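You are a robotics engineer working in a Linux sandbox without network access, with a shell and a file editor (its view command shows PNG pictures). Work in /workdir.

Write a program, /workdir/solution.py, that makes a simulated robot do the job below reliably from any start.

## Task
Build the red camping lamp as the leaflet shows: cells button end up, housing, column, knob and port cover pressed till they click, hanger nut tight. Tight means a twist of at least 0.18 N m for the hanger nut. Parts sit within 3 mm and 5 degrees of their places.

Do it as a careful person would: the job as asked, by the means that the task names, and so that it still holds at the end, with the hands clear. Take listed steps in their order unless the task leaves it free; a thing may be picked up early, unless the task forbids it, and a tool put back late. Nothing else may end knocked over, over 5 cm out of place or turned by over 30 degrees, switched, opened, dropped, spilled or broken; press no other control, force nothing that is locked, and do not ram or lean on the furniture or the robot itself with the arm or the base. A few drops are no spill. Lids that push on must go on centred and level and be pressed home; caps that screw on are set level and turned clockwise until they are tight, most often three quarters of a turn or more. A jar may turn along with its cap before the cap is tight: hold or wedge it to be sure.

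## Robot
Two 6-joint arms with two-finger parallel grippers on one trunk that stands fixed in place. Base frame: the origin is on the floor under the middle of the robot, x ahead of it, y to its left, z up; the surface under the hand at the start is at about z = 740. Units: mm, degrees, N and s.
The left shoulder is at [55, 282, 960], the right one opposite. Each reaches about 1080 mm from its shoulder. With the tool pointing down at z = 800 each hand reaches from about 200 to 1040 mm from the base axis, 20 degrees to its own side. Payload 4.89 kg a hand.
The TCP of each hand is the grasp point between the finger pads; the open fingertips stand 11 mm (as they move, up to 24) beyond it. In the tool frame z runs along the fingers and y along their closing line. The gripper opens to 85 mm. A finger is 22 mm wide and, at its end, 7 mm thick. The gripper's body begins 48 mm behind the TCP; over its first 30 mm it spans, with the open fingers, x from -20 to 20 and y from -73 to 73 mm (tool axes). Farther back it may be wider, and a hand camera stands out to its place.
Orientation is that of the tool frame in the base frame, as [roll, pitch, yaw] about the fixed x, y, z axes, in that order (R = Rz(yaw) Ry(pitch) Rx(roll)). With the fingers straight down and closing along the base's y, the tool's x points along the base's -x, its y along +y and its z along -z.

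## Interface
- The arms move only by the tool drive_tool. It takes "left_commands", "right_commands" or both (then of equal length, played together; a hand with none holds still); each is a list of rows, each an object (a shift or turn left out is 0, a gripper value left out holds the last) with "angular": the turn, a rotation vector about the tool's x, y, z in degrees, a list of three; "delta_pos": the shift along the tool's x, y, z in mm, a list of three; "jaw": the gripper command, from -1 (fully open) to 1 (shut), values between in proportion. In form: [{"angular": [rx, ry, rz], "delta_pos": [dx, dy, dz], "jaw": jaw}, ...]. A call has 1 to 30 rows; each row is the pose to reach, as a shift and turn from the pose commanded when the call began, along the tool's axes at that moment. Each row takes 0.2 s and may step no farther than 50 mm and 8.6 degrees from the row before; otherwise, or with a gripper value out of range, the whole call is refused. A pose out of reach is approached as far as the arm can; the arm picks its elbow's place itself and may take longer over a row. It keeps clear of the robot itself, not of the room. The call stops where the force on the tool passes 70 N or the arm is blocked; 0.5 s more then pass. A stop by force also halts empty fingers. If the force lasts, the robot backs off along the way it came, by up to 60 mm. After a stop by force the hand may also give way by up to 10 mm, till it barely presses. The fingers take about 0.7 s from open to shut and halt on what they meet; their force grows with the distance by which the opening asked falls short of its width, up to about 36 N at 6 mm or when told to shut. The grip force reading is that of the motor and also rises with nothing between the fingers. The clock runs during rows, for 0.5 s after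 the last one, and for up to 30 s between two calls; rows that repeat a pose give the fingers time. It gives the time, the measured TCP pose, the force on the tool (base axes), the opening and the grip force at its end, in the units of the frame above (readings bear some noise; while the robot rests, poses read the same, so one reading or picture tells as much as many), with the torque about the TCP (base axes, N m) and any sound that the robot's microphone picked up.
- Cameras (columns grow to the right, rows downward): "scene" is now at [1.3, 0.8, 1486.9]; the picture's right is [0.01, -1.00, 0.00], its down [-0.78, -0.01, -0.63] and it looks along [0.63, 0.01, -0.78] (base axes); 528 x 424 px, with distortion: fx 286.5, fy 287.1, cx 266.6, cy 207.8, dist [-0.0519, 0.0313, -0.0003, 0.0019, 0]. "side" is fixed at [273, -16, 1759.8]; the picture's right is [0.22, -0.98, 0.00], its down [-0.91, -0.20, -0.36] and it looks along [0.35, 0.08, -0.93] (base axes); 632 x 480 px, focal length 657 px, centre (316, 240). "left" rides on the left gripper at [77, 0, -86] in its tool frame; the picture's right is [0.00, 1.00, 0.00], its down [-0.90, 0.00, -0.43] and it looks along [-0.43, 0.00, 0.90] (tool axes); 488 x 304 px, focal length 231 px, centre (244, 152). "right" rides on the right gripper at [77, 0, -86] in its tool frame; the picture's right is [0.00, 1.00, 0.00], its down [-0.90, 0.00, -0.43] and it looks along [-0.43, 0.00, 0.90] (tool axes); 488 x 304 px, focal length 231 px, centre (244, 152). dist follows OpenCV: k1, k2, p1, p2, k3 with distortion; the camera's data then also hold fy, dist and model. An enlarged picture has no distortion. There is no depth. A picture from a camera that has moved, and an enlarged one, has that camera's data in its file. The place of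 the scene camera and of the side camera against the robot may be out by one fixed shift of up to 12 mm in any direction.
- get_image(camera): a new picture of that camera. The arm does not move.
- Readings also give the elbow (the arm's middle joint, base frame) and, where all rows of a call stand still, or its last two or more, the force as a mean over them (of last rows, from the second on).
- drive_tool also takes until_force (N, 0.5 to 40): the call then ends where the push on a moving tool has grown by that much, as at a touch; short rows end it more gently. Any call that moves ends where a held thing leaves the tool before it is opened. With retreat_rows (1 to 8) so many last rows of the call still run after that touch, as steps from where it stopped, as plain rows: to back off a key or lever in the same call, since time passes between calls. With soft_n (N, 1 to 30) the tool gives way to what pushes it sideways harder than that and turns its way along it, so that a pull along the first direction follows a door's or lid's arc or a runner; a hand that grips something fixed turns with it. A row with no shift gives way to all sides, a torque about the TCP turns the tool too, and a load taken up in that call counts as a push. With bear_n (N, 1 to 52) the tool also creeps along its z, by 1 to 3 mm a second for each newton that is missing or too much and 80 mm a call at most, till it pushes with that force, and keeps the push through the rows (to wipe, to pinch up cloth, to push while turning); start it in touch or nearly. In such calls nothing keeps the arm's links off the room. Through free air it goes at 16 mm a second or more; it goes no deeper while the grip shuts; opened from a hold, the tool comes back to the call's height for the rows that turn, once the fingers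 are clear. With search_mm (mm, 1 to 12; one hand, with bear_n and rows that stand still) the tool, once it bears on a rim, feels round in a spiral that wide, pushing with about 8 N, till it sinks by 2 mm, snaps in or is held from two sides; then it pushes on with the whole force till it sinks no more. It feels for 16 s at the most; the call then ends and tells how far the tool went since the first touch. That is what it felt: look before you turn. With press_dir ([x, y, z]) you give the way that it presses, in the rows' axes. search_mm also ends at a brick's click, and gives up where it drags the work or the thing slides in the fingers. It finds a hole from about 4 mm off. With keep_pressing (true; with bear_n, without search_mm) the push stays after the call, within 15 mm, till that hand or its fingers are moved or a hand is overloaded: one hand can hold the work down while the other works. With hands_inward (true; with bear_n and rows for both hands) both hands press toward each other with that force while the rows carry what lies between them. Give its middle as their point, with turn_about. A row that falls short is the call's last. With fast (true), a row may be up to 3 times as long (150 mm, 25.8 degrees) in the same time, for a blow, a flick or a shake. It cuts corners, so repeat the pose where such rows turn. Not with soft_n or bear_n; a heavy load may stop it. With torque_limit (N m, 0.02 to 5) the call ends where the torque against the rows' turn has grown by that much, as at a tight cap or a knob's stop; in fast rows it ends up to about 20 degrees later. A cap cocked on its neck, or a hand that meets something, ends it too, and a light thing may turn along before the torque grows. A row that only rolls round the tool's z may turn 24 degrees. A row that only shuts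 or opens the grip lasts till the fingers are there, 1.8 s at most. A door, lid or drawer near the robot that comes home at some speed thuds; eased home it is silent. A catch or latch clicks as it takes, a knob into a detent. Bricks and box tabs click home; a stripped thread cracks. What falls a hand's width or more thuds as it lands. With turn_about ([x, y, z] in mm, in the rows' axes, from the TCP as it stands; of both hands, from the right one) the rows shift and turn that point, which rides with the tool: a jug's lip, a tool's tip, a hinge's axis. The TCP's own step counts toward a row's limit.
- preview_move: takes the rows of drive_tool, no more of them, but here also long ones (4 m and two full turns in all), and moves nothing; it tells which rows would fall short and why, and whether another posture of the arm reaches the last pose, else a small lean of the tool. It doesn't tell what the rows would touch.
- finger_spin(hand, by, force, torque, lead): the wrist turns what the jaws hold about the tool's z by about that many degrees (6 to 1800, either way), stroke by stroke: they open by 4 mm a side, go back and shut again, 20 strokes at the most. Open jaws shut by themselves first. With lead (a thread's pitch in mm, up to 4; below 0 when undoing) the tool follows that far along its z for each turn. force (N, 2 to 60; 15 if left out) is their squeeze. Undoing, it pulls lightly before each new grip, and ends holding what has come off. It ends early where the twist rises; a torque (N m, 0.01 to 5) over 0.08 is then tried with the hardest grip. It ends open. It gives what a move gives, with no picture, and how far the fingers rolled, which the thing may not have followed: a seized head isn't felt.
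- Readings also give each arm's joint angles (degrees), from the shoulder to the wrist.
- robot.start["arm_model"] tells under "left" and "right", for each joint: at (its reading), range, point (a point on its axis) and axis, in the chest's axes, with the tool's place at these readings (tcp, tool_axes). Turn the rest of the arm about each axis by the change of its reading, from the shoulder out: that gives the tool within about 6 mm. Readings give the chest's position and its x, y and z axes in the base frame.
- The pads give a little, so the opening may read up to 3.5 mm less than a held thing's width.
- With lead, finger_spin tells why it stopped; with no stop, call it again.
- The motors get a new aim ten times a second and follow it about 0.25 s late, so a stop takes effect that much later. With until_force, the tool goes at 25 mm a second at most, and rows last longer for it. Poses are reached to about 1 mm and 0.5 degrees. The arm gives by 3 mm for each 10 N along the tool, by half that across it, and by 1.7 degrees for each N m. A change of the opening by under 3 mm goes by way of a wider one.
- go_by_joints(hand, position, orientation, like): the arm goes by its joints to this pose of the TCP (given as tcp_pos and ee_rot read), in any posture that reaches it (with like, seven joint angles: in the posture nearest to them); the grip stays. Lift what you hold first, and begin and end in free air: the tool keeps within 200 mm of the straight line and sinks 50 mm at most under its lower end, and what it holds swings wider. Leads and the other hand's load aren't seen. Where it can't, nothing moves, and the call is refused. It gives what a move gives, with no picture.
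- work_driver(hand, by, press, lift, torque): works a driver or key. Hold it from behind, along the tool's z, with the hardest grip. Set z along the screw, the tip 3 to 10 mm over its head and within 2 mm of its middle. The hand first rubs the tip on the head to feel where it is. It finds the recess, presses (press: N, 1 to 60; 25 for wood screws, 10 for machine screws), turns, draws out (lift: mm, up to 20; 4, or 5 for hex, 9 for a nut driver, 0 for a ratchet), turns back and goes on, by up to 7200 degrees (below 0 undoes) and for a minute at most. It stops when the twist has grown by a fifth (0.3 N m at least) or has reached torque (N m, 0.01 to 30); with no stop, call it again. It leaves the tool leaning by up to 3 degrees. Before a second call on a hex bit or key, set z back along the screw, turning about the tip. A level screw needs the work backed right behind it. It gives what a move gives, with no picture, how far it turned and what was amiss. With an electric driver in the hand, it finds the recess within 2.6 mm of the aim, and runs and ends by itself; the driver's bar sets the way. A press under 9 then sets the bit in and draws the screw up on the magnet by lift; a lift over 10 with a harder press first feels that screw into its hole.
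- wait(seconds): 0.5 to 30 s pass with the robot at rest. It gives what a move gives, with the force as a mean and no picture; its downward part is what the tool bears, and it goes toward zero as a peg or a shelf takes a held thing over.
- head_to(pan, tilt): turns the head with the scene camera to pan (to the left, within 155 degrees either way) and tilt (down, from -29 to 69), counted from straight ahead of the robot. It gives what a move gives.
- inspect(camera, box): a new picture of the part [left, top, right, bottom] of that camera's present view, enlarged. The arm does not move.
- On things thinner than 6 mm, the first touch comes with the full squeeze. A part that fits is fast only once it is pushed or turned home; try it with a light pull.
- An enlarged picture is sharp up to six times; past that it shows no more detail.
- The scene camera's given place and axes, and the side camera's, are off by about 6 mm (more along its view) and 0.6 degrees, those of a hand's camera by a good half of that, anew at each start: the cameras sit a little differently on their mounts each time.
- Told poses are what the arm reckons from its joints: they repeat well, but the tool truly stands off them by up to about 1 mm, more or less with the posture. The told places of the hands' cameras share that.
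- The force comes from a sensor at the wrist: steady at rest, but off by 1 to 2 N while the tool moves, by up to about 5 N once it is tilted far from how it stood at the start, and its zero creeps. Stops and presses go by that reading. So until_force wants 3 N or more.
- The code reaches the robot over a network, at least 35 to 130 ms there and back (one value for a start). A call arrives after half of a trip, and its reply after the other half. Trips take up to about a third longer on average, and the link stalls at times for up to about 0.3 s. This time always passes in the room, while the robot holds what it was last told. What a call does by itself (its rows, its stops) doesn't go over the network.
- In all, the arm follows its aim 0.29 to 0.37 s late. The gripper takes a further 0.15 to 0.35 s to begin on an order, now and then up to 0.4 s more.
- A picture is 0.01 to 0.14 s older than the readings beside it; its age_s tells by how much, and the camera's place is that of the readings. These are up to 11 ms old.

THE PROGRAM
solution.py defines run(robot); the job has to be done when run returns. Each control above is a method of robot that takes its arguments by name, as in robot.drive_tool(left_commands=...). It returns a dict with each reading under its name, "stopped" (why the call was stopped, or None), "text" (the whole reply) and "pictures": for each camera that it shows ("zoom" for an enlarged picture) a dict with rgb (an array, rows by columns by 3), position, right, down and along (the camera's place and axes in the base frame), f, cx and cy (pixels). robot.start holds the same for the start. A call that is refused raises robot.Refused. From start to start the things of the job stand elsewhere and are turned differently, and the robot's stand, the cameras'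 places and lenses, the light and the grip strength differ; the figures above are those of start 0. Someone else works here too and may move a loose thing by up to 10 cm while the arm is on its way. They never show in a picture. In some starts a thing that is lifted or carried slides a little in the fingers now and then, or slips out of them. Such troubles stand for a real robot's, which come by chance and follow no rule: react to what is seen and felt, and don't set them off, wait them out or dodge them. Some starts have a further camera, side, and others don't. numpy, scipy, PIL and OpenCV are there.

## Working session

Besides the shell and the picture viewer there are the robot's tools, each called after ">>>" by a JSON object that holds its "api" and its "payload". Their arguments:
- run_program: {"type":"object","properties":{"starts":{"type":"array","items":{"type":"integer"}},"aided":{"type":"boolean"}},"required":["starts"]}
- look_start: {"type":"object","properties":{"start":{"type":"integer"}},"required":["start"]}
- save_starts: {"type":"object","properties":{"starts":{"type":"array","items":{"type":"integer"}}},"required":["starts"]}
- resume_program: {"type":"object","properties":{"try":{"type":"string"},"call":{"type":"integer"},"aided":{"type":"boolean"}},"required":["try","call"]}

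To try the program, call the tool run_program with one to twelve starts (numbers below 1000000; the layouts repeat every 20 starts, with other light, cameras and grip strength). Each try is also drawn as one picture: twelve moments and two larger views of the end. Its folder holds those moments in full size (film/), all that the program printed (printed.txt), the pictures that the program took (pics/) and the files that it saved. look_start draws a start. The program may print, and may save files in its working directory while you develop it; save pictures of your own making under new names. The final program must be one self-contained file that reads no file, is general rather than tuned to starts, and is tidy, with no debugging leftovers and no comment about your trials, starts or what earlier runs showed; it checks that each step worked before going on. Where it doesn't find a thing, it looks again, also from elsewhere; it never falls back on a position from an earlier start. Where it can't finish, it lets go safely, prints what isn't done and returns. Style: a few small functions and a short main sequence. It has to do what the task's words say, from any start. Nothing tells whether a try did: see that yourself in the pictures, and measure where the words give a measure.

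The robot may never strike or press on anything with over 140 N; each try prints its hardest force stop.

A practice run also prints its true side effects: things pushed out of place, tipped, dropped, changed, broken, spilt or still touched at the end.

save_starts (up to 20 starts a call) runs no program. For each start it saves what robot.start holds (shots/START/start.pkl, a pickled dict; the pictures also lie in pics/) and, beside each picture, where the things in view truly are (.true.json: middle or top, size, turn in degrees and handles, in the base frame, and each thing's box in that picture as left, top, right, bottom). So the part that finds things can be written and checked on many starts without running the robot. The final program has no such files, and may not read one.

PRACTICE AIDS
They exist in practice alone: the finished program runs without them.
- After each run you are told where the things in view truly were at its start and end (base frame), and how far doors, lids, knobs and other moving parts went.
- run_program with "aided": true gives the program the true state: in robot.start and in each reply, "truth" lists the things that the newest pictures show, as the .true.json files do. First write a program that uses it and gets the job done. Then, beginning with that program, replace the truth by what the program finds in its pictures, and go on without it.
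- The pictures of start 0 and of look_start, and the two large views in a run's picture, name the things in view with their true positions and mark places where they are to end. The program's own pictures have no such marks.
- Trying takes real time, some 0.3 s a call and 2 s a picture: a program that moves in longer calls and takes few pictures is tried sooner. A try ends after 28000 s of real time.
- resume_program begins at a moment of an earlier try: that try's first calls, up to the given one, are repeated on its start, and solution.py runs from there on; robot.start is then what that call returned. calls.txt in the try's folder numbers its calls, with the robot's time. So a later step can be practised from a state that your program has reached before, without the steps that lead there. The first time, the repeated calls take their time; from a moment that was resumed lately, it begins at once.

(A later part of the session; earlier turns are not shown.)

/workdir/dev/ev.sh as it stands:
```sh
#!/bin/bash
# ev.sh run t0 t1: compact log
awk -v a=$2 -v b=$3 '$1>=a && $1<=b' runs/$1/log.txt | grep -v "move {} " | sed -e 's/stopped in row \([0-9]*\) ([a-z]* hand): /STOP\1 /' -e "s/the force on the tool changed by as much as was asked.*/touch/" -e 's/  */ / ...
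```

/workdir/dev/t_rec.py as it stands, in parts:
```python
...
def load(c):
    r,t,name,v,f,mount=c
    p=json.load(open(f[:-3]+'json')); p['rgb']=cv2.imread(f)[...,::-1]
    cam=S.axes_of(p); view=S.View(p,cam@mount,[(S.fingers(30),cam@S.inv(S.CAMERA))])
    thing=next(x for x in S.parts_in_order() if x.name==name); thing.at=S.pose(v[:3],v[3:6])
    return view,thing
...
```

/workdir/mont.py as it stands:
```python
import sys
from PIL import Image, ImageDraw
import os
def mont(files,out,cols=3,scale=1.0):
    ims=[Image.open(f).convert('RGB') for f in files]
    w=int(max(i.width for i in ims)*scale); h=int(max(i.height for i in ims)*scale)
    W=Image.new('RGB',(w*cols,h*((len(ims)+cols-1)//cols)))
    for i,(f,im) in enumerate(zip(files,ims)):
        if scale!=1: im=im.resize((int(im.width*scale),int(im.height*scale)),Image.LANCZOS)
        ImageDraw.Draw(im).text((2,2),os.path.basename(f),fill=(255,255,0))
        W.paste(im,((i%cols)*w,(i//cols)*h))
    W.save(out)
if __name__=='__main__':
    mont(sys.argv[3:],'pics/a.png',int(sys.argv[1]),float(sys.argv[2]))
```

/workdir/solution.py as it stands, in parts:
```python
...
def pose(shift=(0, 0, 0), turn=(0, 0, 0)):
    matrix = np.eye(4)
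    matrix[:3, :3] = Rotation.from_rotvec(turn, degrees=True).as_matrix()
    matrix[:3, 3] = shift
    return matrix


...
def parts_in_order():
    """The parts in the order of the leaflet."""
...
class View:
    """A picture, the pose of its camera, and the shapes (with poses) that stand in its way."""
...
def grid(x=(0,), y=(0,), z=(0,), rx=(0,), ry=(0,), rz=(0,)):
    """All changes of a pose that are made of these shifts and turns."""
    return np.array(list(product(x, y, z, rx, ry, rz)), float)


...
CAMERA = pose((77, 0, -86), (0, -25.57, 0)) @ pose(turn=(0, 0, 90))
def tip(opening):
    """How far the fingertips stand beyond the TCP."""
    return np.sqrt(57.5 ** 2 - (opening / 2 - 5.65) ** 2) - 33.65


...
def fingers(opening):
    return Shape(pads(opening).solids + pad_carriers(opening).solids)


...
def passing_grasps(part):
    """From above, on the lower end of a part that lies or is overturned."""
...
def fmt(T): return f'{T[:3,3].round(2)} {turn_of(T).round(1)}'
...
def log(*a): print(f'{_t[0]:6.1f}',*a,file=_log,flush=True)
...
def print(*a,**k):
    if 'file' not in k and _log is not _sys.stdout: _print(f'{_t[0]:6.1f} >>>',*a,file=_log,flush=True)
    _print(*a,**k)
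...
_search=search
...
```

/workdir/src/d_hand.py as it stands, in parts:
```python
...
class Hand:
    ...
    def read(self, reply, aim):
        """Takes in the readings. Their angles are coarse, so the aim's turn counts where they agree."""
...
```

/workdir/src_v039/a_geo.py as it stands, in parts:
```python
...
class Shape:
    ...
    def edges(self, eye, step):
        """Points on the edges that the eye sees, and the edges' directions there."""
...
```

>>> {"api": "run_program", "payload": {"starts": [194,234,254,193,213,180,181,182]}}

```text
start 194: the program ran to its end; ended at 695 s after 372 calls; force stops 0; side effects: none; picture: runs/039_start194/film.png
truly, at the start (base frame, mm): lamp base middle [716.0, 41.0, 758.0], turned -124.0 degrees; green cell middle [641.0, 291.0, 773.0], turned 36.0 degrees; green cell middle [734.0, 250.0, 773.0], turned 101.0 degrees; circuit board middle [856.0, 137.0, 744.0], turned 178.0 degrees; cooling ring middle [865.0, -81.0, 746.0], turned 100.0 degrees; reflector cone middle [545.0, -188.0, 749.0], turned -78.0 degrees; white diffuser middle [837.0, -349.0, 777.0], turned 79.0 degrees; red hood middle [723.0, -202.0, 746.0], turned 53.0 degrees; red housing middle [757.0, 415.0, 772.0], turned 70.0 degrees; yellow knob middle [611.0, 7.0, 748.0], turned -36.0 degrees; port cover middle [659.0, -118.0, 748.0], turned 7.0 degrees; light column middle [726.0, -85.0, 799.0], turned -76.0 degrees; hanger nut middle [607.0, -104.0, 759.0], turned -155.0 degrees; cell stand middle [630.0, 240.0, 751.0], turned -60.0 degrees; column stand middle [726.0, -85.0, 748.0], turned -76.0 degrees
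truly, at the end (base frame, mm): lamp base middle [717.0, 41.0, 758.0], turned -124.0 degrees; green cell middle [740.0, 63.0, 779.0], turned 18.0 degrees; green cell middle [727.0, 42.0, 779.0], turned 157.0 degrees; circuit board middle [715.0, 65.0, 778.0], turned 56.0 degrees; cooling ring middle [728.0, 56.0, 832.0], turned 108.0 degrees; reflector cone middle [728.0, 56.0, 848.0], turned -67.0 degrees; white diffuser middle [727.0, 56.0, 863.0], turned 106.0 degrees; red hood middle [727.0, 55.0, 907.0], turned 65.0 degrees; red housing middle [727.0, 56.0, 799.0], turned 51.0 degrees; yellow knob middle [678.0, 19.0, 774.0], turned -70.0 degrees; port cover middle [712.0, -3.0, 768.0], turned -123.0 degrees; light column middle [727.0, 56.0, 870.0], turned -80.0 degrees; hanger nut middle [727.0, 56.0, 932.0], turned 73.0 degrees; cell stand middle [630.0, 240.0, 751.0], turned -60.0 degrees
The lamp is built.

start 234: the program ran to its end; ended at 721 s after 373 calls; force stops 0; side effects: none; picture: runs/039_start234/film.png
truly, at the start (base frame, mm): lamp base middle [716.0, 41.0, 758.0], turned -124.0 degrees; green cell middle [641.0, 291.0, 773.0], turned 36.0 degrees; green cell middle [734.0, 250.0, 773.0], turned 101.0 degrees; circuit board middle [856.0, 137.0, 744.0], turned 178.0 degrees; cooling ring middle [865.0, -81.0, 746.0], turned 100.0 degrees; reflector cone middle [545.0, -188.0, 749.0], turned -78.0 degrees; white diffuser middle [837.0, -349.0, 777.0], turned 79.0 degrees; red hood middle [723.0, -202.0, 746.0], turned 53.0 degrees; red housing middle [757.0, 415.0, 772.0], turned 70.0 degrees; yellow knob middle [611.0, 7.0, 748.0], turned -36.0 degrees; port cover middle [659.0, -118.0, 748.0], turned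 7.0 degrees; light column middle [726.0, -85.0, 799.0], turned -76.0 degrees; hanger nut middle [607.0, -104.0, 759.0], turned -155.0 degrees; cell stand middle [630.0, 240.0, 751.0], turned -60.0 degrees; column stand middle [726.0, -85.0, 748.0], turned -76.0 degrees
truly, at the end (base frame, mm): lamp base middle [712.0, 44.0, 758.0], turned -128.0 degrees; green cell middle [737.0, 64.0, 779.0], turned 14.0 degrees; green cell middle [721.0, 44.0, 779.0], turned 168.0 degrees; circuit board middle [711.0, 68.0, 778.0], turned 52.0 degrees; cooling ring middle [723.0, 58.0, 832.0], turned 105.0 degrees; reflector cone middle [723.0, 59.0, 848.0], turned -53.0 degrees; white diffuser middle [723.0, 58.0, 863.0], turned 101.0 degrees; red hood middle [724.0, 58.0, 907.0], turned 76.0 degrees; red housing middle [723.0, 59.0, 799.0], turned 32.0 degrees; yellow knob middle [672.0, 25.0, 774.0], turned -59.0 degrees; port cover middle [704.0, 1.0, 768.0], turned 52.0 degrees; light column middle [723.0, 59.0, 870.0], turned -69.0 degrees; hanger nut middle [723.0, 59.0, 932.0], turned 68.0 degrees; cell stand middle [630.0, 240.0, 751.0], turned -60.0 degrees
The lamp is built.

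start 254: the program ran to its end; ended at 708 s after 372 calls; force stops 0; side effects: none; picture: runs/039_start254/film.png
truly, at the start (base frame, mm): lamp base middle [716.0, 41.0, 758.0], turned -124.0 degrees; green cell middle [641.0, 291.0, 773.0], turned 36.0 degrees; green cell middle [734.0, 250.0, 773.0], turned 101.0 degrees; circuit board middle [856.0, 137.0, 744.0], turned 178.0 degrees; cooling ring middle [865.0, -81.0, 746.0], turned 100.0 degrees; reflector cone middle [545.0, -188.0, 749.0], turned -78.0 degrees; white diffuser middle [837.0, -349.0, 777.0], turned 79.0 degrees; red hood middle [723.0, -202.0, 746.0], turned 53.0 degrees; red housing middle [757.0, 415.0, 772.0], turned 70.0 degrees; yellow knob middle [611.0, 7.0, 748.0], turned -36.0 degrees; port cover middle [659.0, -118.0, 748.0], turned 7.0 degrees; light column middle [726.0, -85.0, 799.0], turned -76.0 degrees; hanger nut middle [607.0, -104.0, 759.0], turned -155.0 degrees; cell stand middle [630.0, 240.0, 751.0], turned -60.0 degrees; column stand middle [726.0, -85.0, 748.0], turned -76.0 degrees; leaflet middle [1010.0, 31.0, 873.0], turned -87.0 degrees
truly, at the end (base frame, mm): lamp base middle [716.0, 44.0, 758.0], turned -127.0 degrees; green cell middle [740.0, 64.0, 779.0], turned 14.0 degrees; green cell middle [725.0, 43.0, 779.0], turned 153.0 degrees; circuit board middle [715.0, 67.0, 778.0], turned 53.0 degrees; cooling ring middle [727.0, 58.0, 832.0], turned 105.0 degrees; reflector cone middle [727.0, 58.0, 848.0], turned -51.0 degrees; white diffuser middle [726.0, 58.0, 863.0], turned 117.0 degrees; red hood middle [726.0, 58.0, 907.0], turned 76.0 degrees; red housing middle [727.0, 58.0, 799.0], turned 33.0 degrees; yellow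 knob middle [676.0, 24.0, 774.0], turned -73.0 degrees; port cover middle [708.0, 0.0, 768.0], turned 53.0 degrees; light column middle [727.0, 58.0, 870.0], turned -84.0 degrees; hanger nut middle [727.0, 58.0, 932.0], turned 68.0 degrees; cell stand middle [630.0, 240.0, 751.0], turned -60.0 degrees
The lamp is built.

start 193: the program ran to its end; ended at 2005 s after 894 calls; force stops 0; side effects: ln board on the floor; picture: runs/039_start193/film.png
truly, at the start (base frame, mm): lamp base middle [509.0, 17.0, 758.0], turned -177.0 degrees; green cell middle [618.0, 393.0, 773.0], turned 15.0 degrees; green cell middle [612.0, 35.0, 773.0], turned -130.0 degrees; circuit board middle [606.0, 306.0, 744.0], turned 80.0 degrees; cooling ring middle [702.0, -226.0, 746.0], turned -1.0 degrees; reflector cone middle [536.0, -184.0, 749.0], turned 53.0 degrees; white diffuser middle [691.0, -157.0, 777.0], turned 169.0 degrees; red hood middle [497.0, -102.0, 746.0], turned 176.0 degrees; red housing middle [666.0, 507.0, 772.0], turned 114.0 degrees; yellow knob middle [676.0, 185.0, 748.0], turned 138.0 degrees; port cover middle [620.0, 162.0, 746.0], turned 85.0 degrees; light column middle [610.0, -100.0, 799.0], turned -76.0 degrees; hanger nut middle [411.0, -333.0, 759.0], turned -98.0 degrees; cell stand middle [565.0, 193.0, 751.0], turned -104.0 degrees; column stand middle [610.0, -100.0, 748.0], turned -76.0 degrees; leaflet middle [880.0, 8.0, 873.0], turned -91.0 degrees
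truly, at the end (base frame, mm): lamp base middle [509.0, 17.0, 758.0], turned -177.0 degrees; green cell middle [515.0, 10.0, 779.0], turned 15.0 degrees; green cell middle [540.0, 12.0, 779.0], turned -127.0 degrees; circuit board middle [260.0, 867.0, 4.0], turned -151.0 degrees; cooling ring middle [702.0, -226.0, 746.0], turned -1.0 degrees; reflector cone middle [536.0, -184.0, 749.0], turned 53.0 degrees; white diffuser middle [691.0, -157.0, 777.0], turned 169.0 degrees; red hood middle [497.0, -102.0, 746.0], turned 176.0 degrees; red housing middle [666.0, 507.0, 772.0], turned 114.0 degrees; yellow knob middle [676.0, 185.0, 748.0], turned 138.0 degrees; port cover middle [620.0, 162.0, 746.0], turned 85.0 degrees; light column middle [610.0, -100.0, 799.0], turned -76.0 degrees; hanger nut middle [411.0, -333.0, 759.0], turned -98.0 degrees; cell stand middle [565.0, 193.0, 751.0], turned -104.0 degrees
Mishap: the board doesn't show in the hand.
Mishap: the left hand can't bring the board to the lamp.
Mishap: stopped in row 2 (left hand): the held thing left the tool; the commanded pose is now the measured one.
Mishap: the board slipped out.
Mishap: the leaflet, the lamp or the board isn't found.
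Mishap: the leaflet, the lamp or the board isn't found.
Mishap: the leaflet, the lamp or the board isn't found.
Mishap: the leaflet, the lamp or the board isn't found.
Mishap: the leaflet, the lamp or the board isn't found.
Mishap: the leaflet, the lamp or the board isn't found.
Mishap: the leaflet, the lamp or the board isn't found.
Mishap: the leaflet, the lamp or the board isn't found.
Not mounted: board, port cover, knob, housing, column, ring, cone, diffuser, hood, nut

start 213: the program ran to its end; ended at 967 s after 512 calls; force stops 0; side effects: none; picture: runs/039_start213/film.png
truly, at the start (base frame, mm): lamp base middle [509.0, 17.0, 758.0], turned -177.0 degrees; green cell middle [618.0, 393.0, 773.0], turned 15.0 degrees; green cell middle [612.0, 35.0, 773.0], turned -130.0 degrees; circuit board middle [606.0, 306.0, 744.0], turned 80.0 degrees; cooling ring middle [702.0, -226.0, 746.0], turned -1.0 degrees; reflector cone middle [536.0, -184.0, 749.0], turned 53.0 degrees; white diffuser middle [691.0, -157.0, 777.0], turned 169.0 degrees; red hood middle [497.0, -102.0, 746.0], turned 176.0 degrees; red housing middle [666.0, 507.0, 772.0], turned 114.0 degrees; yellow knob middle [676.0, 185.0, 748.0], turned 138.0 degrees; port cover middle [620.0, 162.0, 746.0], turned 85.0 degrees; light column middle [610.0, -100.0, 799.0], turned -76.0 degrees; hanger nut middle [411.0, -333.0, 759.0], turned -98.0 degrees; cell stand middle [565.0, 193.0, 751.0], turned -104.0 degrees; column stand middle [610.0, -100.0, 748.0], turned -76.0 degrees; leaflet middle [880.0, 8.0, 873.0], turned -91.0 degrees
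truly, at the end (base frame, mm): lamp base middle [511.0, 20.0, 758.0], turned -178.0 degrees; green cell middle [542.0, 14.0, 779.0], turned -141.0 degrees; green cell middle [517.0, 13.0, 779.0], turned -98.0 degrees; circuit board middle [529.0, 35.0, 778.0], turned 3.0 degrees; cooling ring middle [529.0, 20.0, 832.0], turned -44.0 degrees; reflector cone middle [529.0, 21.0, 848.0], turned 135.0 degrees; white diffuser middle [529.0, 20.0, 863.0], turned -178.0 degrees; red hood middle [529.0, 20.0, 907.0], turned -160.0 degrees; red housing middle [529.0, 20.0, 799.0], turned 104.0 degrees; yellow knob middle [471.0, 38.0, 774.0], turned 111.0 degrees; port cover middle [472.0, -2.0, 768.0], turned 2.0 degrees; light column middle [529.0, 20.0, 870.0], turned -58.0 degrees; hanger nut middle [529.0, 20.0, 932.0], turned 107.0 degrees; cell stand middle [565.0, 193.0, 751.0], turned -104.0 degrees
Mishap: the first cell slipped out.
Mishap: the first cell looks different each time.
Mishap: the first cell slipped out.
The lamp is built.

start 180: the program ran to its end; ended at 779 s after 417 calls; force stops 0; side effects: none; picture: runs/039_start180/film.png
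truly, at the start (base frame, mm): lamp base middle [639.0, 0.0, 758.0], turned -152.0 degrees; green cell middle [813.0, 394.0, 773.0], turned -39.0 degrees; green cell middle [711.0, 277.0, 773.0], turned 140.0 degrees; circuit board middle [701.0, 178.0, 744.0], turned -91.0 degrees; cooling ring middle [517.0, 62.0, 746.0], turned 0.0 degrees; reflector cone middle [797.0, -286.0, 749.0], turned -136.0 degrees; white diffuser middle [661.0, -252.0, 777.0], turned -47.0 degrees; red hood middle [704.0, -381.0, 746.0], turned 93.0 degrees; red housing middle [585.0, 418.0, 772.0], turned -70.0 degrees; yellow knob middle [661.0, 279.0, 748.0], turned 146.0 degrees; port cover middle [696.0, 125.0, 748.0], turned 131.0 degrees; light column middle [574.0, -135.0, 799.0], turned -80.0 degrees; hanger nut middle [855.0, -185.0, 759.0], turned 112.0 degrees; column stand middle [574.0, -135.0, 748.0], turned -80.0 degrees; cell stand middle [605.0, 245.0, 751.0], turned -90.0 degrees; leaflet middle [896.0, 69.0, 873.0], turned -94.0 degrees
truly, at the end (base frame, mm): lamp base middle [647.0, 0.0, 758.0], turned -146.0 degrees; green cell middle [655.0, -4.0, 779.0], turned -5.0 degrees; green cell middle [676.0, 10.0, 779.0], turned 123.0 degrees; circuit board middle [654.0, 22.0, 778.0], turned 34.0 degrees; cooling ring middle [662.0, 10.0, 832.0], turned 13.0 degrees; reflector cone middle [662.0, 9.0, 848.0], turned -130.0 degrees; white diffuser middle [662.0, 9.0, 863.0], turned -13.0 degrees; red hood middle [662.0, 9.0, 907.0], turned 139.0 degrees; red housing middle [662.0, 10.0, 799.0], turned -48.0 degrees; yellow knob middle [602.0, -6.0, 774.0], turned 135.0 degrees; port cover middle [625.0, -39.0, 768.0], turned -146.0 degrees; light column middle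 [662.0, 10.0, 870.0], turned -65.0 degrees; hanger nut middle [662.0, 10.0, 932.0], turned -149.0 degrees; cell stand middle [605.0, 245.0, 751.0], turned -90.0 degrees; column stand middle [574.0, -135.0, 748.0], turned -80.0 degrees
Mishap: the hood slipped out.
The lamp is built.

start 181: the program ran to its end; ended at 728 s after 394 calls; force stops 0; side effects: none; picture: runs/039_start181/film.png
truly, at the start (base frame, mm): lamp base middle [683.0, -24.0, 758.0], turned -93.0 degrees; green cell middle [544.0, 342.0, 773.0], turned 150.0 degrees; green cell middle [711.0, 116.0, 773.0], turned -160.0 degrees; circuit board middle [802.0, 13.0, 744.0], turned -145.0 degrees; cooling ring middle [911.0, -302.0, 746.0], turned 98.0 degrees; reflector cone middle [633.0, -188.0, 749.0], turned -118.0 degrees; white diffuser middle [677.0, -446.0, 777.0], turned 151.0 degrees; red hood middle [574.0, -70.0, 746.0], turned 57.0 degrees; red housing middle [759.0, 390.0, 772.0], turned -128.0 degrees; yellow knob middle [794.0, 97.0, 748.0], turned -123.0 degrees; port cover middle [794.0, 180.0, 748.0], turned 153.0 degrees; light column middle [552.0, -159.0, 799.0], turned -87.0 degrees; hanger nut middle [722.0, -194.0, 759.0], turned 97.0 degrees; cell stand middle [655.0, 195.0, 751.0], turned -90.0 degrees; column stand middle [552.0, -159.0, 748.0], turned -87.0 degrees; leaflet middle [961.0, -28.0, 873.0], turned -91.0 degrees
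truly, at the end (base frame, mm): lamp base middle [685.0, -23.0, 758.0], turned -92.0 degrees; green cell middle [694.0, 8.0, 779.0], turned 117.0 degrees; green cell middle [692.0, -18.0, 779.0], turned 122.0 degrees; circuit board middle [672.0, -4.0, 778.0], turned 88.0 degrees; cooling ring middle [686.0, -6.0, 832.0], turned 41.0 degrees; reflector cone middle [686.0, -6.0, 848.0], turned -90.0 degrees; white diffuser middle [686.0, -5.0, 863.0], turned -166.0 degrees; red hood middle [686.0, -6.0, 907.0], turned 54.0 degrees; red housing middle [686.0, -5.0, 799.0], turned -160.0 degrees; yellow knob middle [663.0, -62.0, 774.0], turned -66.0 degrees; port cover middle [703.0, -64.0, 768.0], turned 88.0 degrees; light column middle [686.0, -5.0, 870.0], turned -74.0 degrees; hanger nut middle [686.0, -5.0, 932.0], turned -79.0 degrees; column stand middle [552.0, -159.0, 748.0], turned -87.0 degrees; cell stand middle [655.0, 195.0, 751.0], turned -90.0 degrees
Mishap: the fingers missed the nut.
The lamp is built.

start 182: the program ran to its end; ended at 664 s after 371 calls; force stops 0; side effects: none; picture: runs/039_start182/film.png
truly, at the start (base frame, mm): lamp base middle [637.0, -56.0, 758.0], turned 1.0 degrees; green cell middle [477.0, 344.0, 773.0], turned 152.0 degrees; green cell middle [468.0, 88.0, 773.0], turned -165.0 degrees; circuit board middle [654.0, 346.0, 744.0], turned -89.0 degrees; cooling ring middle [676.0, -399.0, 746.0], turned 84.0 degrees; reflector cone middle [731.0, -478.0, 749.0], turned 26.0 degrees; white diffuser middle [702.0, -240.0, 777.0], turned -164.0 degrees; red hood middle [523.0, -152.0, 746.0], turned 72.0 degrees; red housing middle [876.0, 236.0, 772.0], turned -148.0 degrees; yellow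 knob middle [511.0, 10.0, 748.0], turned -81.0 degrees; port cover middle [644.0, -168.0, 748.0], turned 2.0 degrees; light column middle [620.0, -227.0, 799.0], turned -92.0 degrees; hanger nut middle [718.0, -327.0, 759.0], turned 44.0 degrees; cell stand middle [605.0, 145.0, 751.0], turned -90.0 degrees; column stand middle [620.0, -227.0, 748.0], turned -92.0 degrees; leaflet middle [901.0, -59.0, 873.0], turned -92.0 degrees
truly, at the end (base frame, mm): lamp base middle [640.0, -56.0, 758.0], turned 2.0 degrees; green cell middle [609.0, -51.0, 779.0], turned 124.0 degrees; green cell middle [634.0, -50.0, 779.0], turned -148.0 degrees; circuit board middle [623.0, -71.0, 778.0], turned -178.0 degrees; cooling ring middle [622.0, -57.0, 832.0], turned 112.0 degrees; white diffuser middle [622.0, -58.0, 863.0], turned -147.0 degrees; red hood middle [623.0, -57.0, 907.0], turned 75.0 degrees; red housing middle [622.0, -57.0, 799.0], turned -145.0 degrees; yellow knob middle [680.0, -75.0, 774.0], turned -94.0 degrees; port cover middle [679.0, -35.0, 768.0], turned 3.0 degrees; light column middle [622.0, -57.0, 870.0], turned -74.0 degrees; hanger nut middle [622.0, -57.0, 932.0], turned -118.0 degrees; column stand middle [620.0, -227.0, 748.0], turned -92.0 degrees; cell stand middle [605.0, 145.0, 751.0], turned -90.0 degrees
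The lamp is built.
```

```bash
cd /workdir; dev/ev.sh 039_start193 100 260 "recognise base\|find_on_lamp\|check_lamp" 220; ls runs/039_start193 | head -40 | tr '\n' ' '
```

```text
 101.0 lined up second cell gap 23.1 err [ 0.01 -0.33] hold [ 0.56 -0.01 72.64] [ -23.6 -178.3 0.1] lamp [508.8 16.89 740.13] [ -0. -0. -177.3]
 103.2 l move {'until_force': 4} [514.8 9.9 819. ] err [-0.2 0. 8.7] roll -32 F [ 1. -0.6 0.4] Mz 0.0 w 18.0 STOP8 touch
 105.1 l press {'bear_n': 10} [515. 9.8 818.9] roll -32 F [-1.7 1. 8.8] Mz -0.01 w 18.0 
 105.1 pressed second cell gap 0.6
 106.8 l set_opening {} [514.9 9.9 819. ] roll -32 F [ 0.1 0.1 -0.7] Mz -0.01 w 26.8 
 108.1 fit mount change [-0.53 -0.58 0.73] [-0.2 0.3 0.1] share 0.92 214
 108.1 plan board left set_down w 34.4 d 3.1 lean 0 cost 4.0 at [606. 306. 746.]
 114.1 recognise board [577.85 310.5 740.91] [-60. 72. -80.] off [-55.6 9.5 0. ] 0.83 320
 114.1 plan board left set_down w 14.0 d 3.2 lean 0 cost 5.7 at [605. 305. 746.]
 122.8 recognise board [577.68 310.25 740.9 ] [-60.1 71.8 -79.7] off [-0.2 -0.2 -0. ] 0.84 274
 129.3 l move {'until_force': 4} [628. 302.3 771.7] err [ 0.3 1. -0.2] roll 12 F [ 0. -0.5 0. ] Mz 0.01 w 22.9 
 130.6 l set_opening {} [628. 302.3 771.6] roll 12 F [ 0.1 -0.3 -0.1] Mz 0.0 w 14.0 
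 135.8 fit check_hold change [ 0.35 1.12 -0.25] [ 0. -0.2 -0.4] share 0.84 274
 135.8 fit check_hold change [1.3 0.96 0.36] [ 0.4 1.7 -0.4] share 0.72 172
 138.2 l move {'until_force': 4} [703.2 37.4 771.6] err [ 0.2 0.2 35.1] roll -11 F [ 0.8 -0.3 1. ] Mz 0.0 w 14.0 STOP8 touch
 139.5 l set_opening {} [703.1 37.4 771.6] roll -11 F [ 0.5 -0.3 -0.1] Mz 0.0 w 22.9 
 140.6 plan board left hand_over w 30.0 d 4.1 lean 0 cost 1.7 at [681. 41. 746.]
 142.8 recognise board [652.81 46.21 740.87] [-60. 72. -80.] off [-0.3 -0.3 -0.1] 0.92 341
 150.0 l move {'until_force': 4} [677.7 40.8 764.7] err [-0.1 -0.9 0.5] roll -10 F [0.1 0.3 0.2] Mz 0.0 w 38.9 
 151.5 l set_opening {} [677.7 40.8 764.8] roll -10 F [0.1 0. 0. ] Mz 0.01 w 30.4 
 156.7 fit check_hold change [0.41 1.08 0.66] [ 0.7 -0.8 -1.2] share 0.45 -46
 156.7 fit check_hold change [ 4.79 -4.58 -2.3 ] [-3.6 -4.6 1. ] share 0.43 -68
 156.7 >>> Mishap: the board doesn't show in the hand.
 187.9 survey leafl[879 7] base[508 16] stand[564 191] colum[ 610 -100] diffu[ 691 -157] housi[666 506] hood[ 496 -103] boardNone nut[ 410 -334] ring[ 701 -226] knob[675 184] cone[ 536 -186] cover[618 161] stand[ 608 -10
 200.0 >>> Mishap: the left hand can't bring the board to the lamp.
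 235.3 >>> Mishap: STOP2 the held thing left the tool; the commanded pose is now the measured one.
 241.8 l set_opening {} [ 470.1 385.2 1039.5] roll 14 F [-0.2 0. 0.2] Mz -0.01 w 40.0 
 241.8 >>> Mishap: the board slipped out.
calls.txt film film.png log.txt pics printed.txt solution.py survey01.pkl survey02.pkl survey03.pkl survey04.pkl survey05.pkl survey06.pkl survey07.pkl survey08.pkl survey09.pkl survey10.pkl survey11.pkl survey12.pkl survey13.pkl survey14.pkl survey15.pkl survey16.pkl survey17.pkl survey18.pkl survey19.pkl survey20.pkl survey21.pkl survey22.pkl survey23.pkl survey24.pkl v001_rec_base.jpg v002_rec_cell.jpg v003_check_lamp.jpg v004_check_hold.jpg v005_check_hold.jpg v006_check_lamp.jpg v007_mount.jpg v008_rec_cell.jpg v009_check_lamp.jpg 
```

```bash
cd /workdir; python3 mont.py 3 1.3 runs/039_start193/v01[6-9]*.jpg runs/039_start193/v02[01]*.jpg; sed -n '60,130p' runs/039_start193/calls.txt | awk '{printf "%s:%s:%s ",$1,$2,substr($4,1,1)}'
```

```text
60:96.0:d 61:96.1:i 62:97.5:d 63:97.5:i 64:97.7:i 65:98.8:d 66:99.9:d 67:101.0:d 68:103.2:d 69:105.1:d 70:106.8:d 71:108.1:d 72:108.2:i 73:113.2:d 74:114.1:d 75:114.1:i 76:122.8:d 77:122.9:i 78:127.8:d 79:129.3:d 80:130.6:d 81:132.0:d 82:135.8:d 83:135.9:i 84:138.2:d 85:139.5:d 86:140.6:d 87:142.8:d 88:142.9:i 89:148.1:d 90:150.0:d 91:151.5:d 92:153.0:d 93:156.7:d 94:156.8:i 95:160.2:d 96:160.3:i 97:162.4:d 98:162.5:i 99:164.6:d 100:164.7:i 101:167.2:d 102:167.3:i 103:169.4:d 104:169.5:i 105:171.6:d 106:171.7:i 107:174.6:d 108:176.5:d 109:176.6:i 110:178.7:d 111:178.8:i 112:180.9:d 113:181.0:i 114:183.5:d 115:183.6:i 116:185.7:d 117:185.8:i 118:187.9:d 119:188.0:i 120:200.0:d 121:200.1:i 122:206.8:d 123:208.7:d 124:208.8:i 125:210.9:d 126:211.0:i 127:213.1:d 128:213.2:i 129:215.7:d 130:215.8:i 
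```

View /workdir/pics/a.png

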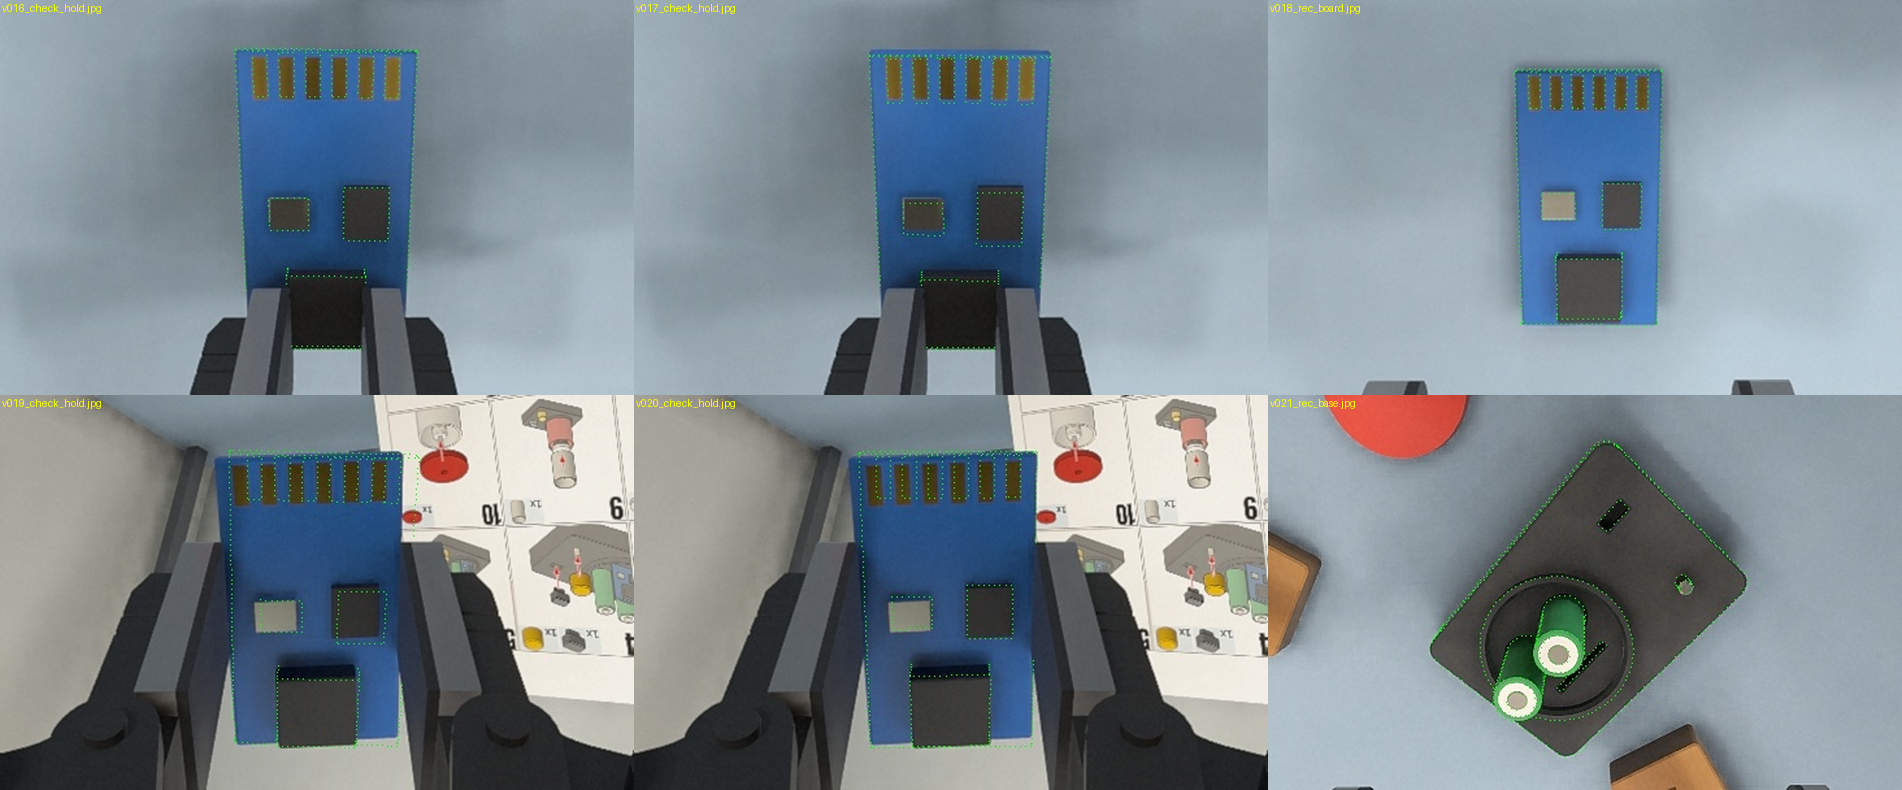

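```bash
cd /workdir; grep -h "Mishap" runs/02[013]_*/printed.txt runs/03[5-9]_*/printed.txt | sed 's/first cell\|second cell\|board\|port cover\|knob\|housing\|column\|ring\|cone\|diffuser\|hood\|nut/X/g; s/row [0-9]*/row/' | sort | uniq -c | sort -rn; cat > dev/t_193.py <<'E'
import sys,json,cv2; sys.path[:0]=['/workdir','/workdir/dev']
import solution as S, numpy as np, re, time
S._DRAW=False; S.log=lambda *a:None
r='/workdir/runs/039_start193'
def nums(s): return [float(x) for x in re.findall(r'-?\d+\.?\d*(?:e[-+]?\d+)?',s)]
v=nums([l for l in open(r+'/log.txt') if 'calibrate left' in l][0][7:]); mount=S.CAMERA@S.pose(v[:3],v[3:6]); print(v)
part=S.parts_in_order()[2]; part.at=S.pose([652.81,46.21,740.87],[-60.05,71.9,-79.85])
p=json.load(open(r+'/pics/094_zoom.json')); p['rgb']=cv2.imread(r+'/pics/094_zoom.png')[...,::-1]
view=S.View(p,mount,[(S.fingers(30.4),np.eye(4))])
for g in S.passing_grasps(part):
    tool=S.pose((-.1,-.9,.5))@part.at@g.tool
    if tool[0,0]>0: continue
    h=S.inv(tool)@part.at; pivot=S.pose((0,0,S.tip(30.4)-5))
    print(S.fmt(h))
    for name,spread,gr in [('old',(3,.3,3,.5,4,2),S.grid(x=range(-5,6),z=range(-4,11),ry=range(-12,13,2))),
        ('rz',(3,.3,3,.5,4,2),S.grid(x=range(-5,6),z=range(-4,11),ry=range(-12,13,2),rz=(-3,0,3))),
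        ('rz+y',(3,1,3,1,4,3),S.grid(x=range(-5,6),y=(-1,0,1),z=range(-4,11),ry=range(-12,13,3),rz=(-3,0,3))),
        ('loose',(3,1,3,2,4,3),S.grid(x=range(-5,6),z=range(-4,11),ry=range(-12,13,2)))]:
        t=time.time(); f=S._search(view,part.shape,h,pivot,spread,gr); print(name,round(f.share,2),S.fmt(S.inv(pivot)@f.at@S.inv(h)@pivot),round(time.time()-t,2))
E
python3 dev/t_193.py
```

```text
     16 Mishap: the X slipped out.
     10 Mishap: the X is not where it was.
      8 Mishap: the leaflet, the lamp or the X isn't found.
      6 Mishap: the fingers missed the X.
      4 Mishap: the X doesn't show in its seat.
      3 Mishap: the X didn't go home.
      3 Mishap: stopped in row (right hand): the arm was blocked (forearm on something outside); the commanded pose is now the measured one.
      2 Mishap: the X looks different each time.
      2 Mishap: stopped in row (right hand): the held thing left the tool; the commanded pose is now the measured one.
      2 Mishap: stopped in row (right hand): the arm was blocked; the commanded pose is now the measured one.
      1 Mishap: the left hand can't bX the X to the lamp.
      1 Mishap: the left camera doesn't see its fingers.
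      1 Mishap: the X had to be put back on the table.
      1 Mishap: the X doesn't show in the hand.
      1 Mishap: stopped in row (left hand): the held thing left the tool; the commanded pose is now the measured one.
[2.21, 0.31, 4.6, 0.2, 0.4, 0.0]
[25.42  0.9  23.91] [ 73.7 -73.7 -66.3]
old 0.01 [ 2.64 -0.    1.06] [ 0.   0.3 -0.2] 0.04
rz 0.19 [3.33 0.   1.35] [  0.  -14.4  -0.6] 0.12
rz+y 0.19 [3.33 0.01 1.48] [  0.  -15.5  -0.6] 0.19
loose 0.02 [ 2.03 -0.    0.85] [ 0.   0.  -0.2] 0.03
```

```bash
cd /workdir; ls runs/039_start193/pics | grep png | sed -n '28,45p' | tr '\n' ' '; cat >> dev/t_193.py <<'E'
    im=np.ascontiguousarray(p['rgb'])
    for u in view.edges(part.shape,h)[1]: im[int(u[1]),int(u[0])]=(0,255,0)
    cv2.imwrite('pics/a.png',im[...,::-1])
E
python3 dev/t_193.py >/dev/null
```

```text
075_zoom.png 077_zoom.png 078_zoom.png 087_zoom.png 091_zoom.png 094_zoom.png 101_zoom.png 107_zoom.png 115_zoom.png 117_zoom.png 119_zoom.png 121_zoom.png 124_zoom.png 126_zoom.png 128_zoom.png 132_zoom.png 134_zoom.png 136_zoom.png 
```

View /workdir/pics/a.png

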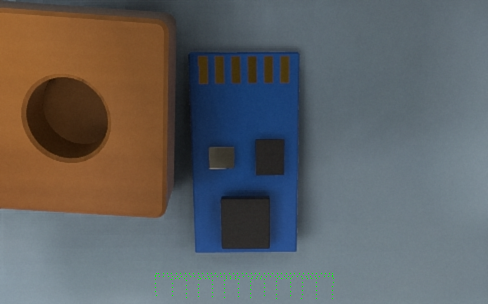

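```bash
cd /workdir; python3 - <<'E'
s=open('/workdir/dev/t_193.py').read()
s=s.replace("p=json.load(open(r+'/pics/094_zoom.json')); p['rgb']=cv2.imread(r+'/pics/094_zoom.png')[...,::-1]",
"""import glob
n=[l.split()[0] for l in open(r+'/calls.txt') if 'inspect' in l].index('94'); f=sorted(glob.glob(r+'/pics/*_zoom.png'),key=lambda f:int(f.split('/')[-1].split('_')[0]))[n]
p=json.load(open(f[:-3]+'json')); p['rgb']=cv2.imread(f)[...,::-1]""")
open('/workdir/dev/t_193.py','w').write(s)
E
python3 dev/t_193.py
```

```text
[2.21, 0.31, 4.6, 0.2, 0.4, 0.0]
[25.42  0.9  23.91] [ 73.7 -73.7 -66.3]
old 0.53 [-1.46 -0.7   1.22] [ 0.3 -3.1 -0.8] 0.05
rz 0.76 [-0.16 -0.79 -0.82] [ 0.2 -0.5 -1.3] 0.17
rz+y 0.7 [-0.22 -0.78 -0.61] [ 0.9 -0.1 -1.2] 0.24
loose 0.64 [-1.01 -0.75  0.43] [ 1.  -2.4 -1. ] 0.03
```

```bash
cd /workdir; sed -i 's/h=S.inv(tool)@part.at;/h=S.inv(tool)@part.at; h[1,3]=0;/; s/rz=(-3,0,3)/rz=(-2,0,2)/g' dev/t_193.py; sed -i 's/^    print(S.fmt(h))/    print(S.fmt(h), S._fit(view,part.shape,h,pivot,(0.4,0.3,0.5,0.3,0.5,0.5)).share)/' dev/t_193.py; python3 dev/t_193.py; grep -n "take(" src/*.py; python3 - <<'E'
import re,glob,collections,numpy as np
# shares of the in-hand checks of the giver
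for f in sorted(glob.glob('/workdir/runs/03[5-9]*/log.txt')):
    L=open(f).read().split('\n'); out=[]
    for i,l in enumerate(L):
        if 'fit hand_over' in l:
            c=[x for x in L[i-3:i] if 'check_hold' in x]
            out.append('/'.join(x.split()[-2] for x in c)+' ho '+l.split()[-2])
    print(f[15:-8].replace('_start',':'),out,end='; ')
E
```

```text
[2.21, 0.31, 4.6, 0.2, 0.4, 0.0]
[25.42  0.   23.91] [ 73.7 -73.7 -66.3] 0.7181208053691275
old 0.78 [-0.86  0.1  -0.46] [ 0.4  0.7 -1.2] 0.07
rz 0.78 [-0.86  0.1  -0.46] [ 0.4  0.7 -1.2] 0.15
rz+y 0.69 [-0.19  0.12 -0.6 ] [ 0.9 -0.1 -1.2] 0.27
loose 0.8 [-0.95  0.14 -0.23] [ 2.1  1.  -0.9] 0.05
src/d_hand.py:173:    def take(self, part, at, width):
src/f_steps.py:124:    hand.take(part, part.at, grasp.width)
src/f_steps.py:198:    hand.take(part, part.at, grasp.width)
src/f_steps.py:234:    taker.take(part, found.at, grasp.width)
src/f_steps.py:343:    hand.take(nut, at, grasp.width)
35:84 ['0.75/0.77 ho 0.65']; 35:86 ['0.95/0.93 ho 0.68']; 35:87 ['0.72/0.83 ho 0.68']; 35:91 ['0.92/0.92 ho 0.65', '0.84/0.84 ho 0.77']; 35:92 ['0.95/0.95 ho 0.64']; 35:99 ['0.93/0.93 ho 0.81']; 36:140 ['0.93/0.93 ho 0.71']; 36:141 ['0.95/0.96 ho 0.65', '0.94/0.94 ho 0.79']; 36:142 ['0.93/0.94 ho 0.66']; 36:143 ['0.92/0.91 ho 0.84']; 36:145 ['0.93/0.93 ho 0.7']; 36:148 ['0.94/0.93 ho 0.72']; 36:149 ['0.9/0.9 ho 0.75']; 36:150 ['0.75/0.78 ho 0.73']; 37:153 ['0.76/0.79 ho 0.73', '0.91/0.85 ho 0.74']; 37:154 ['0.74/0.73 ho 0.69']; 37:155 ['0.77/0.84 ho 0.65']; 37:156 ['0.92/0.93 ho 0.72']; 37:157 ['0.77/0.82 ho 0.7']; 37:158 ['0.94/0.94 ho 0.68']; 37:165 ['0.94/0.94 ho 0.68']; 37:173 ['0.75/0.73 ho 0.67', '0.94/0.84 ho 0.65']; 37:174 ['0.73/0.78 ho 0.77', '0.9/0.91 ho 0.63']; 37:178 ['0.92/0.95 ho 0.83']; 38:154 ['0.77/0.74 ho 0.67',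 '0.83/0.83 ho 0.5']; 39:180 ['0.94/0.94 ho 0.73']; 39:181 ['0.94/0.95 ho 0.66']; 39:182 ['0.94/0.94 ho 0.68']; 39:193 []; 39:194 ['0.77/0.77 ho 0.71', '0.95 ho 0.59']; 39:213 ['0.78/0.8 ho 0.67', '0.76/0.85 ho 0.58', '0.89/0.89 ho 0.66']; 39:234 ['0.76/0.84 ho 0.76', '1.0 ho 0.57']; 39:254 ['0.71/0.81 ho 0.73', '0.86 ho 0.62']; 
```

```bash
cd /workdir; grep -rn "FRONT_DOWN" src_v0*/b_parts.py | cut -c1-200 | tail -4; python3 mont.py 4 1 $(for r in 039_start180 039_start181 039_start182 039_start194 037_start155 037_start157 037_start158 036_start143; do ls runs/$r/*check_lamp.jpg | sed -n '11p'; done) runs/039_start194/*hand_over* runs/039_start213/*hand_over*
```

```text
src_v021/b_parts.py:38:ON_END, IN_STAND, FRONT_UP, FRONT_DOWN = ((0, 90, 0), 0), ((0, 0, 0), 7), ((-84, 0, 0), 0), ((84, 0, 0), 0)
src_v021/b_parts.py:88:        Part("board", BOARD, ("blue",), 360, (FRONT_UP, FRONT_DOWN), (AXIS, -14.4, 9.5), 15.5, 40),
src_v023/b_parts.py:38:ON_END, IN_STAND, FRONT_UP, FRONT_DOWN = ((0, 90, 0), 0), ((0, 0, 0), 7), ((-84, 0, 0), 0), ((84, 0, 0), 0)
src_v023/b_parts.py:88:        Part("board", BOARD, ("blue",), 360, (FRONT_UP, FRONT_DOWN), (AXIS, -14.4, 9.5), 15.5, 40),
```

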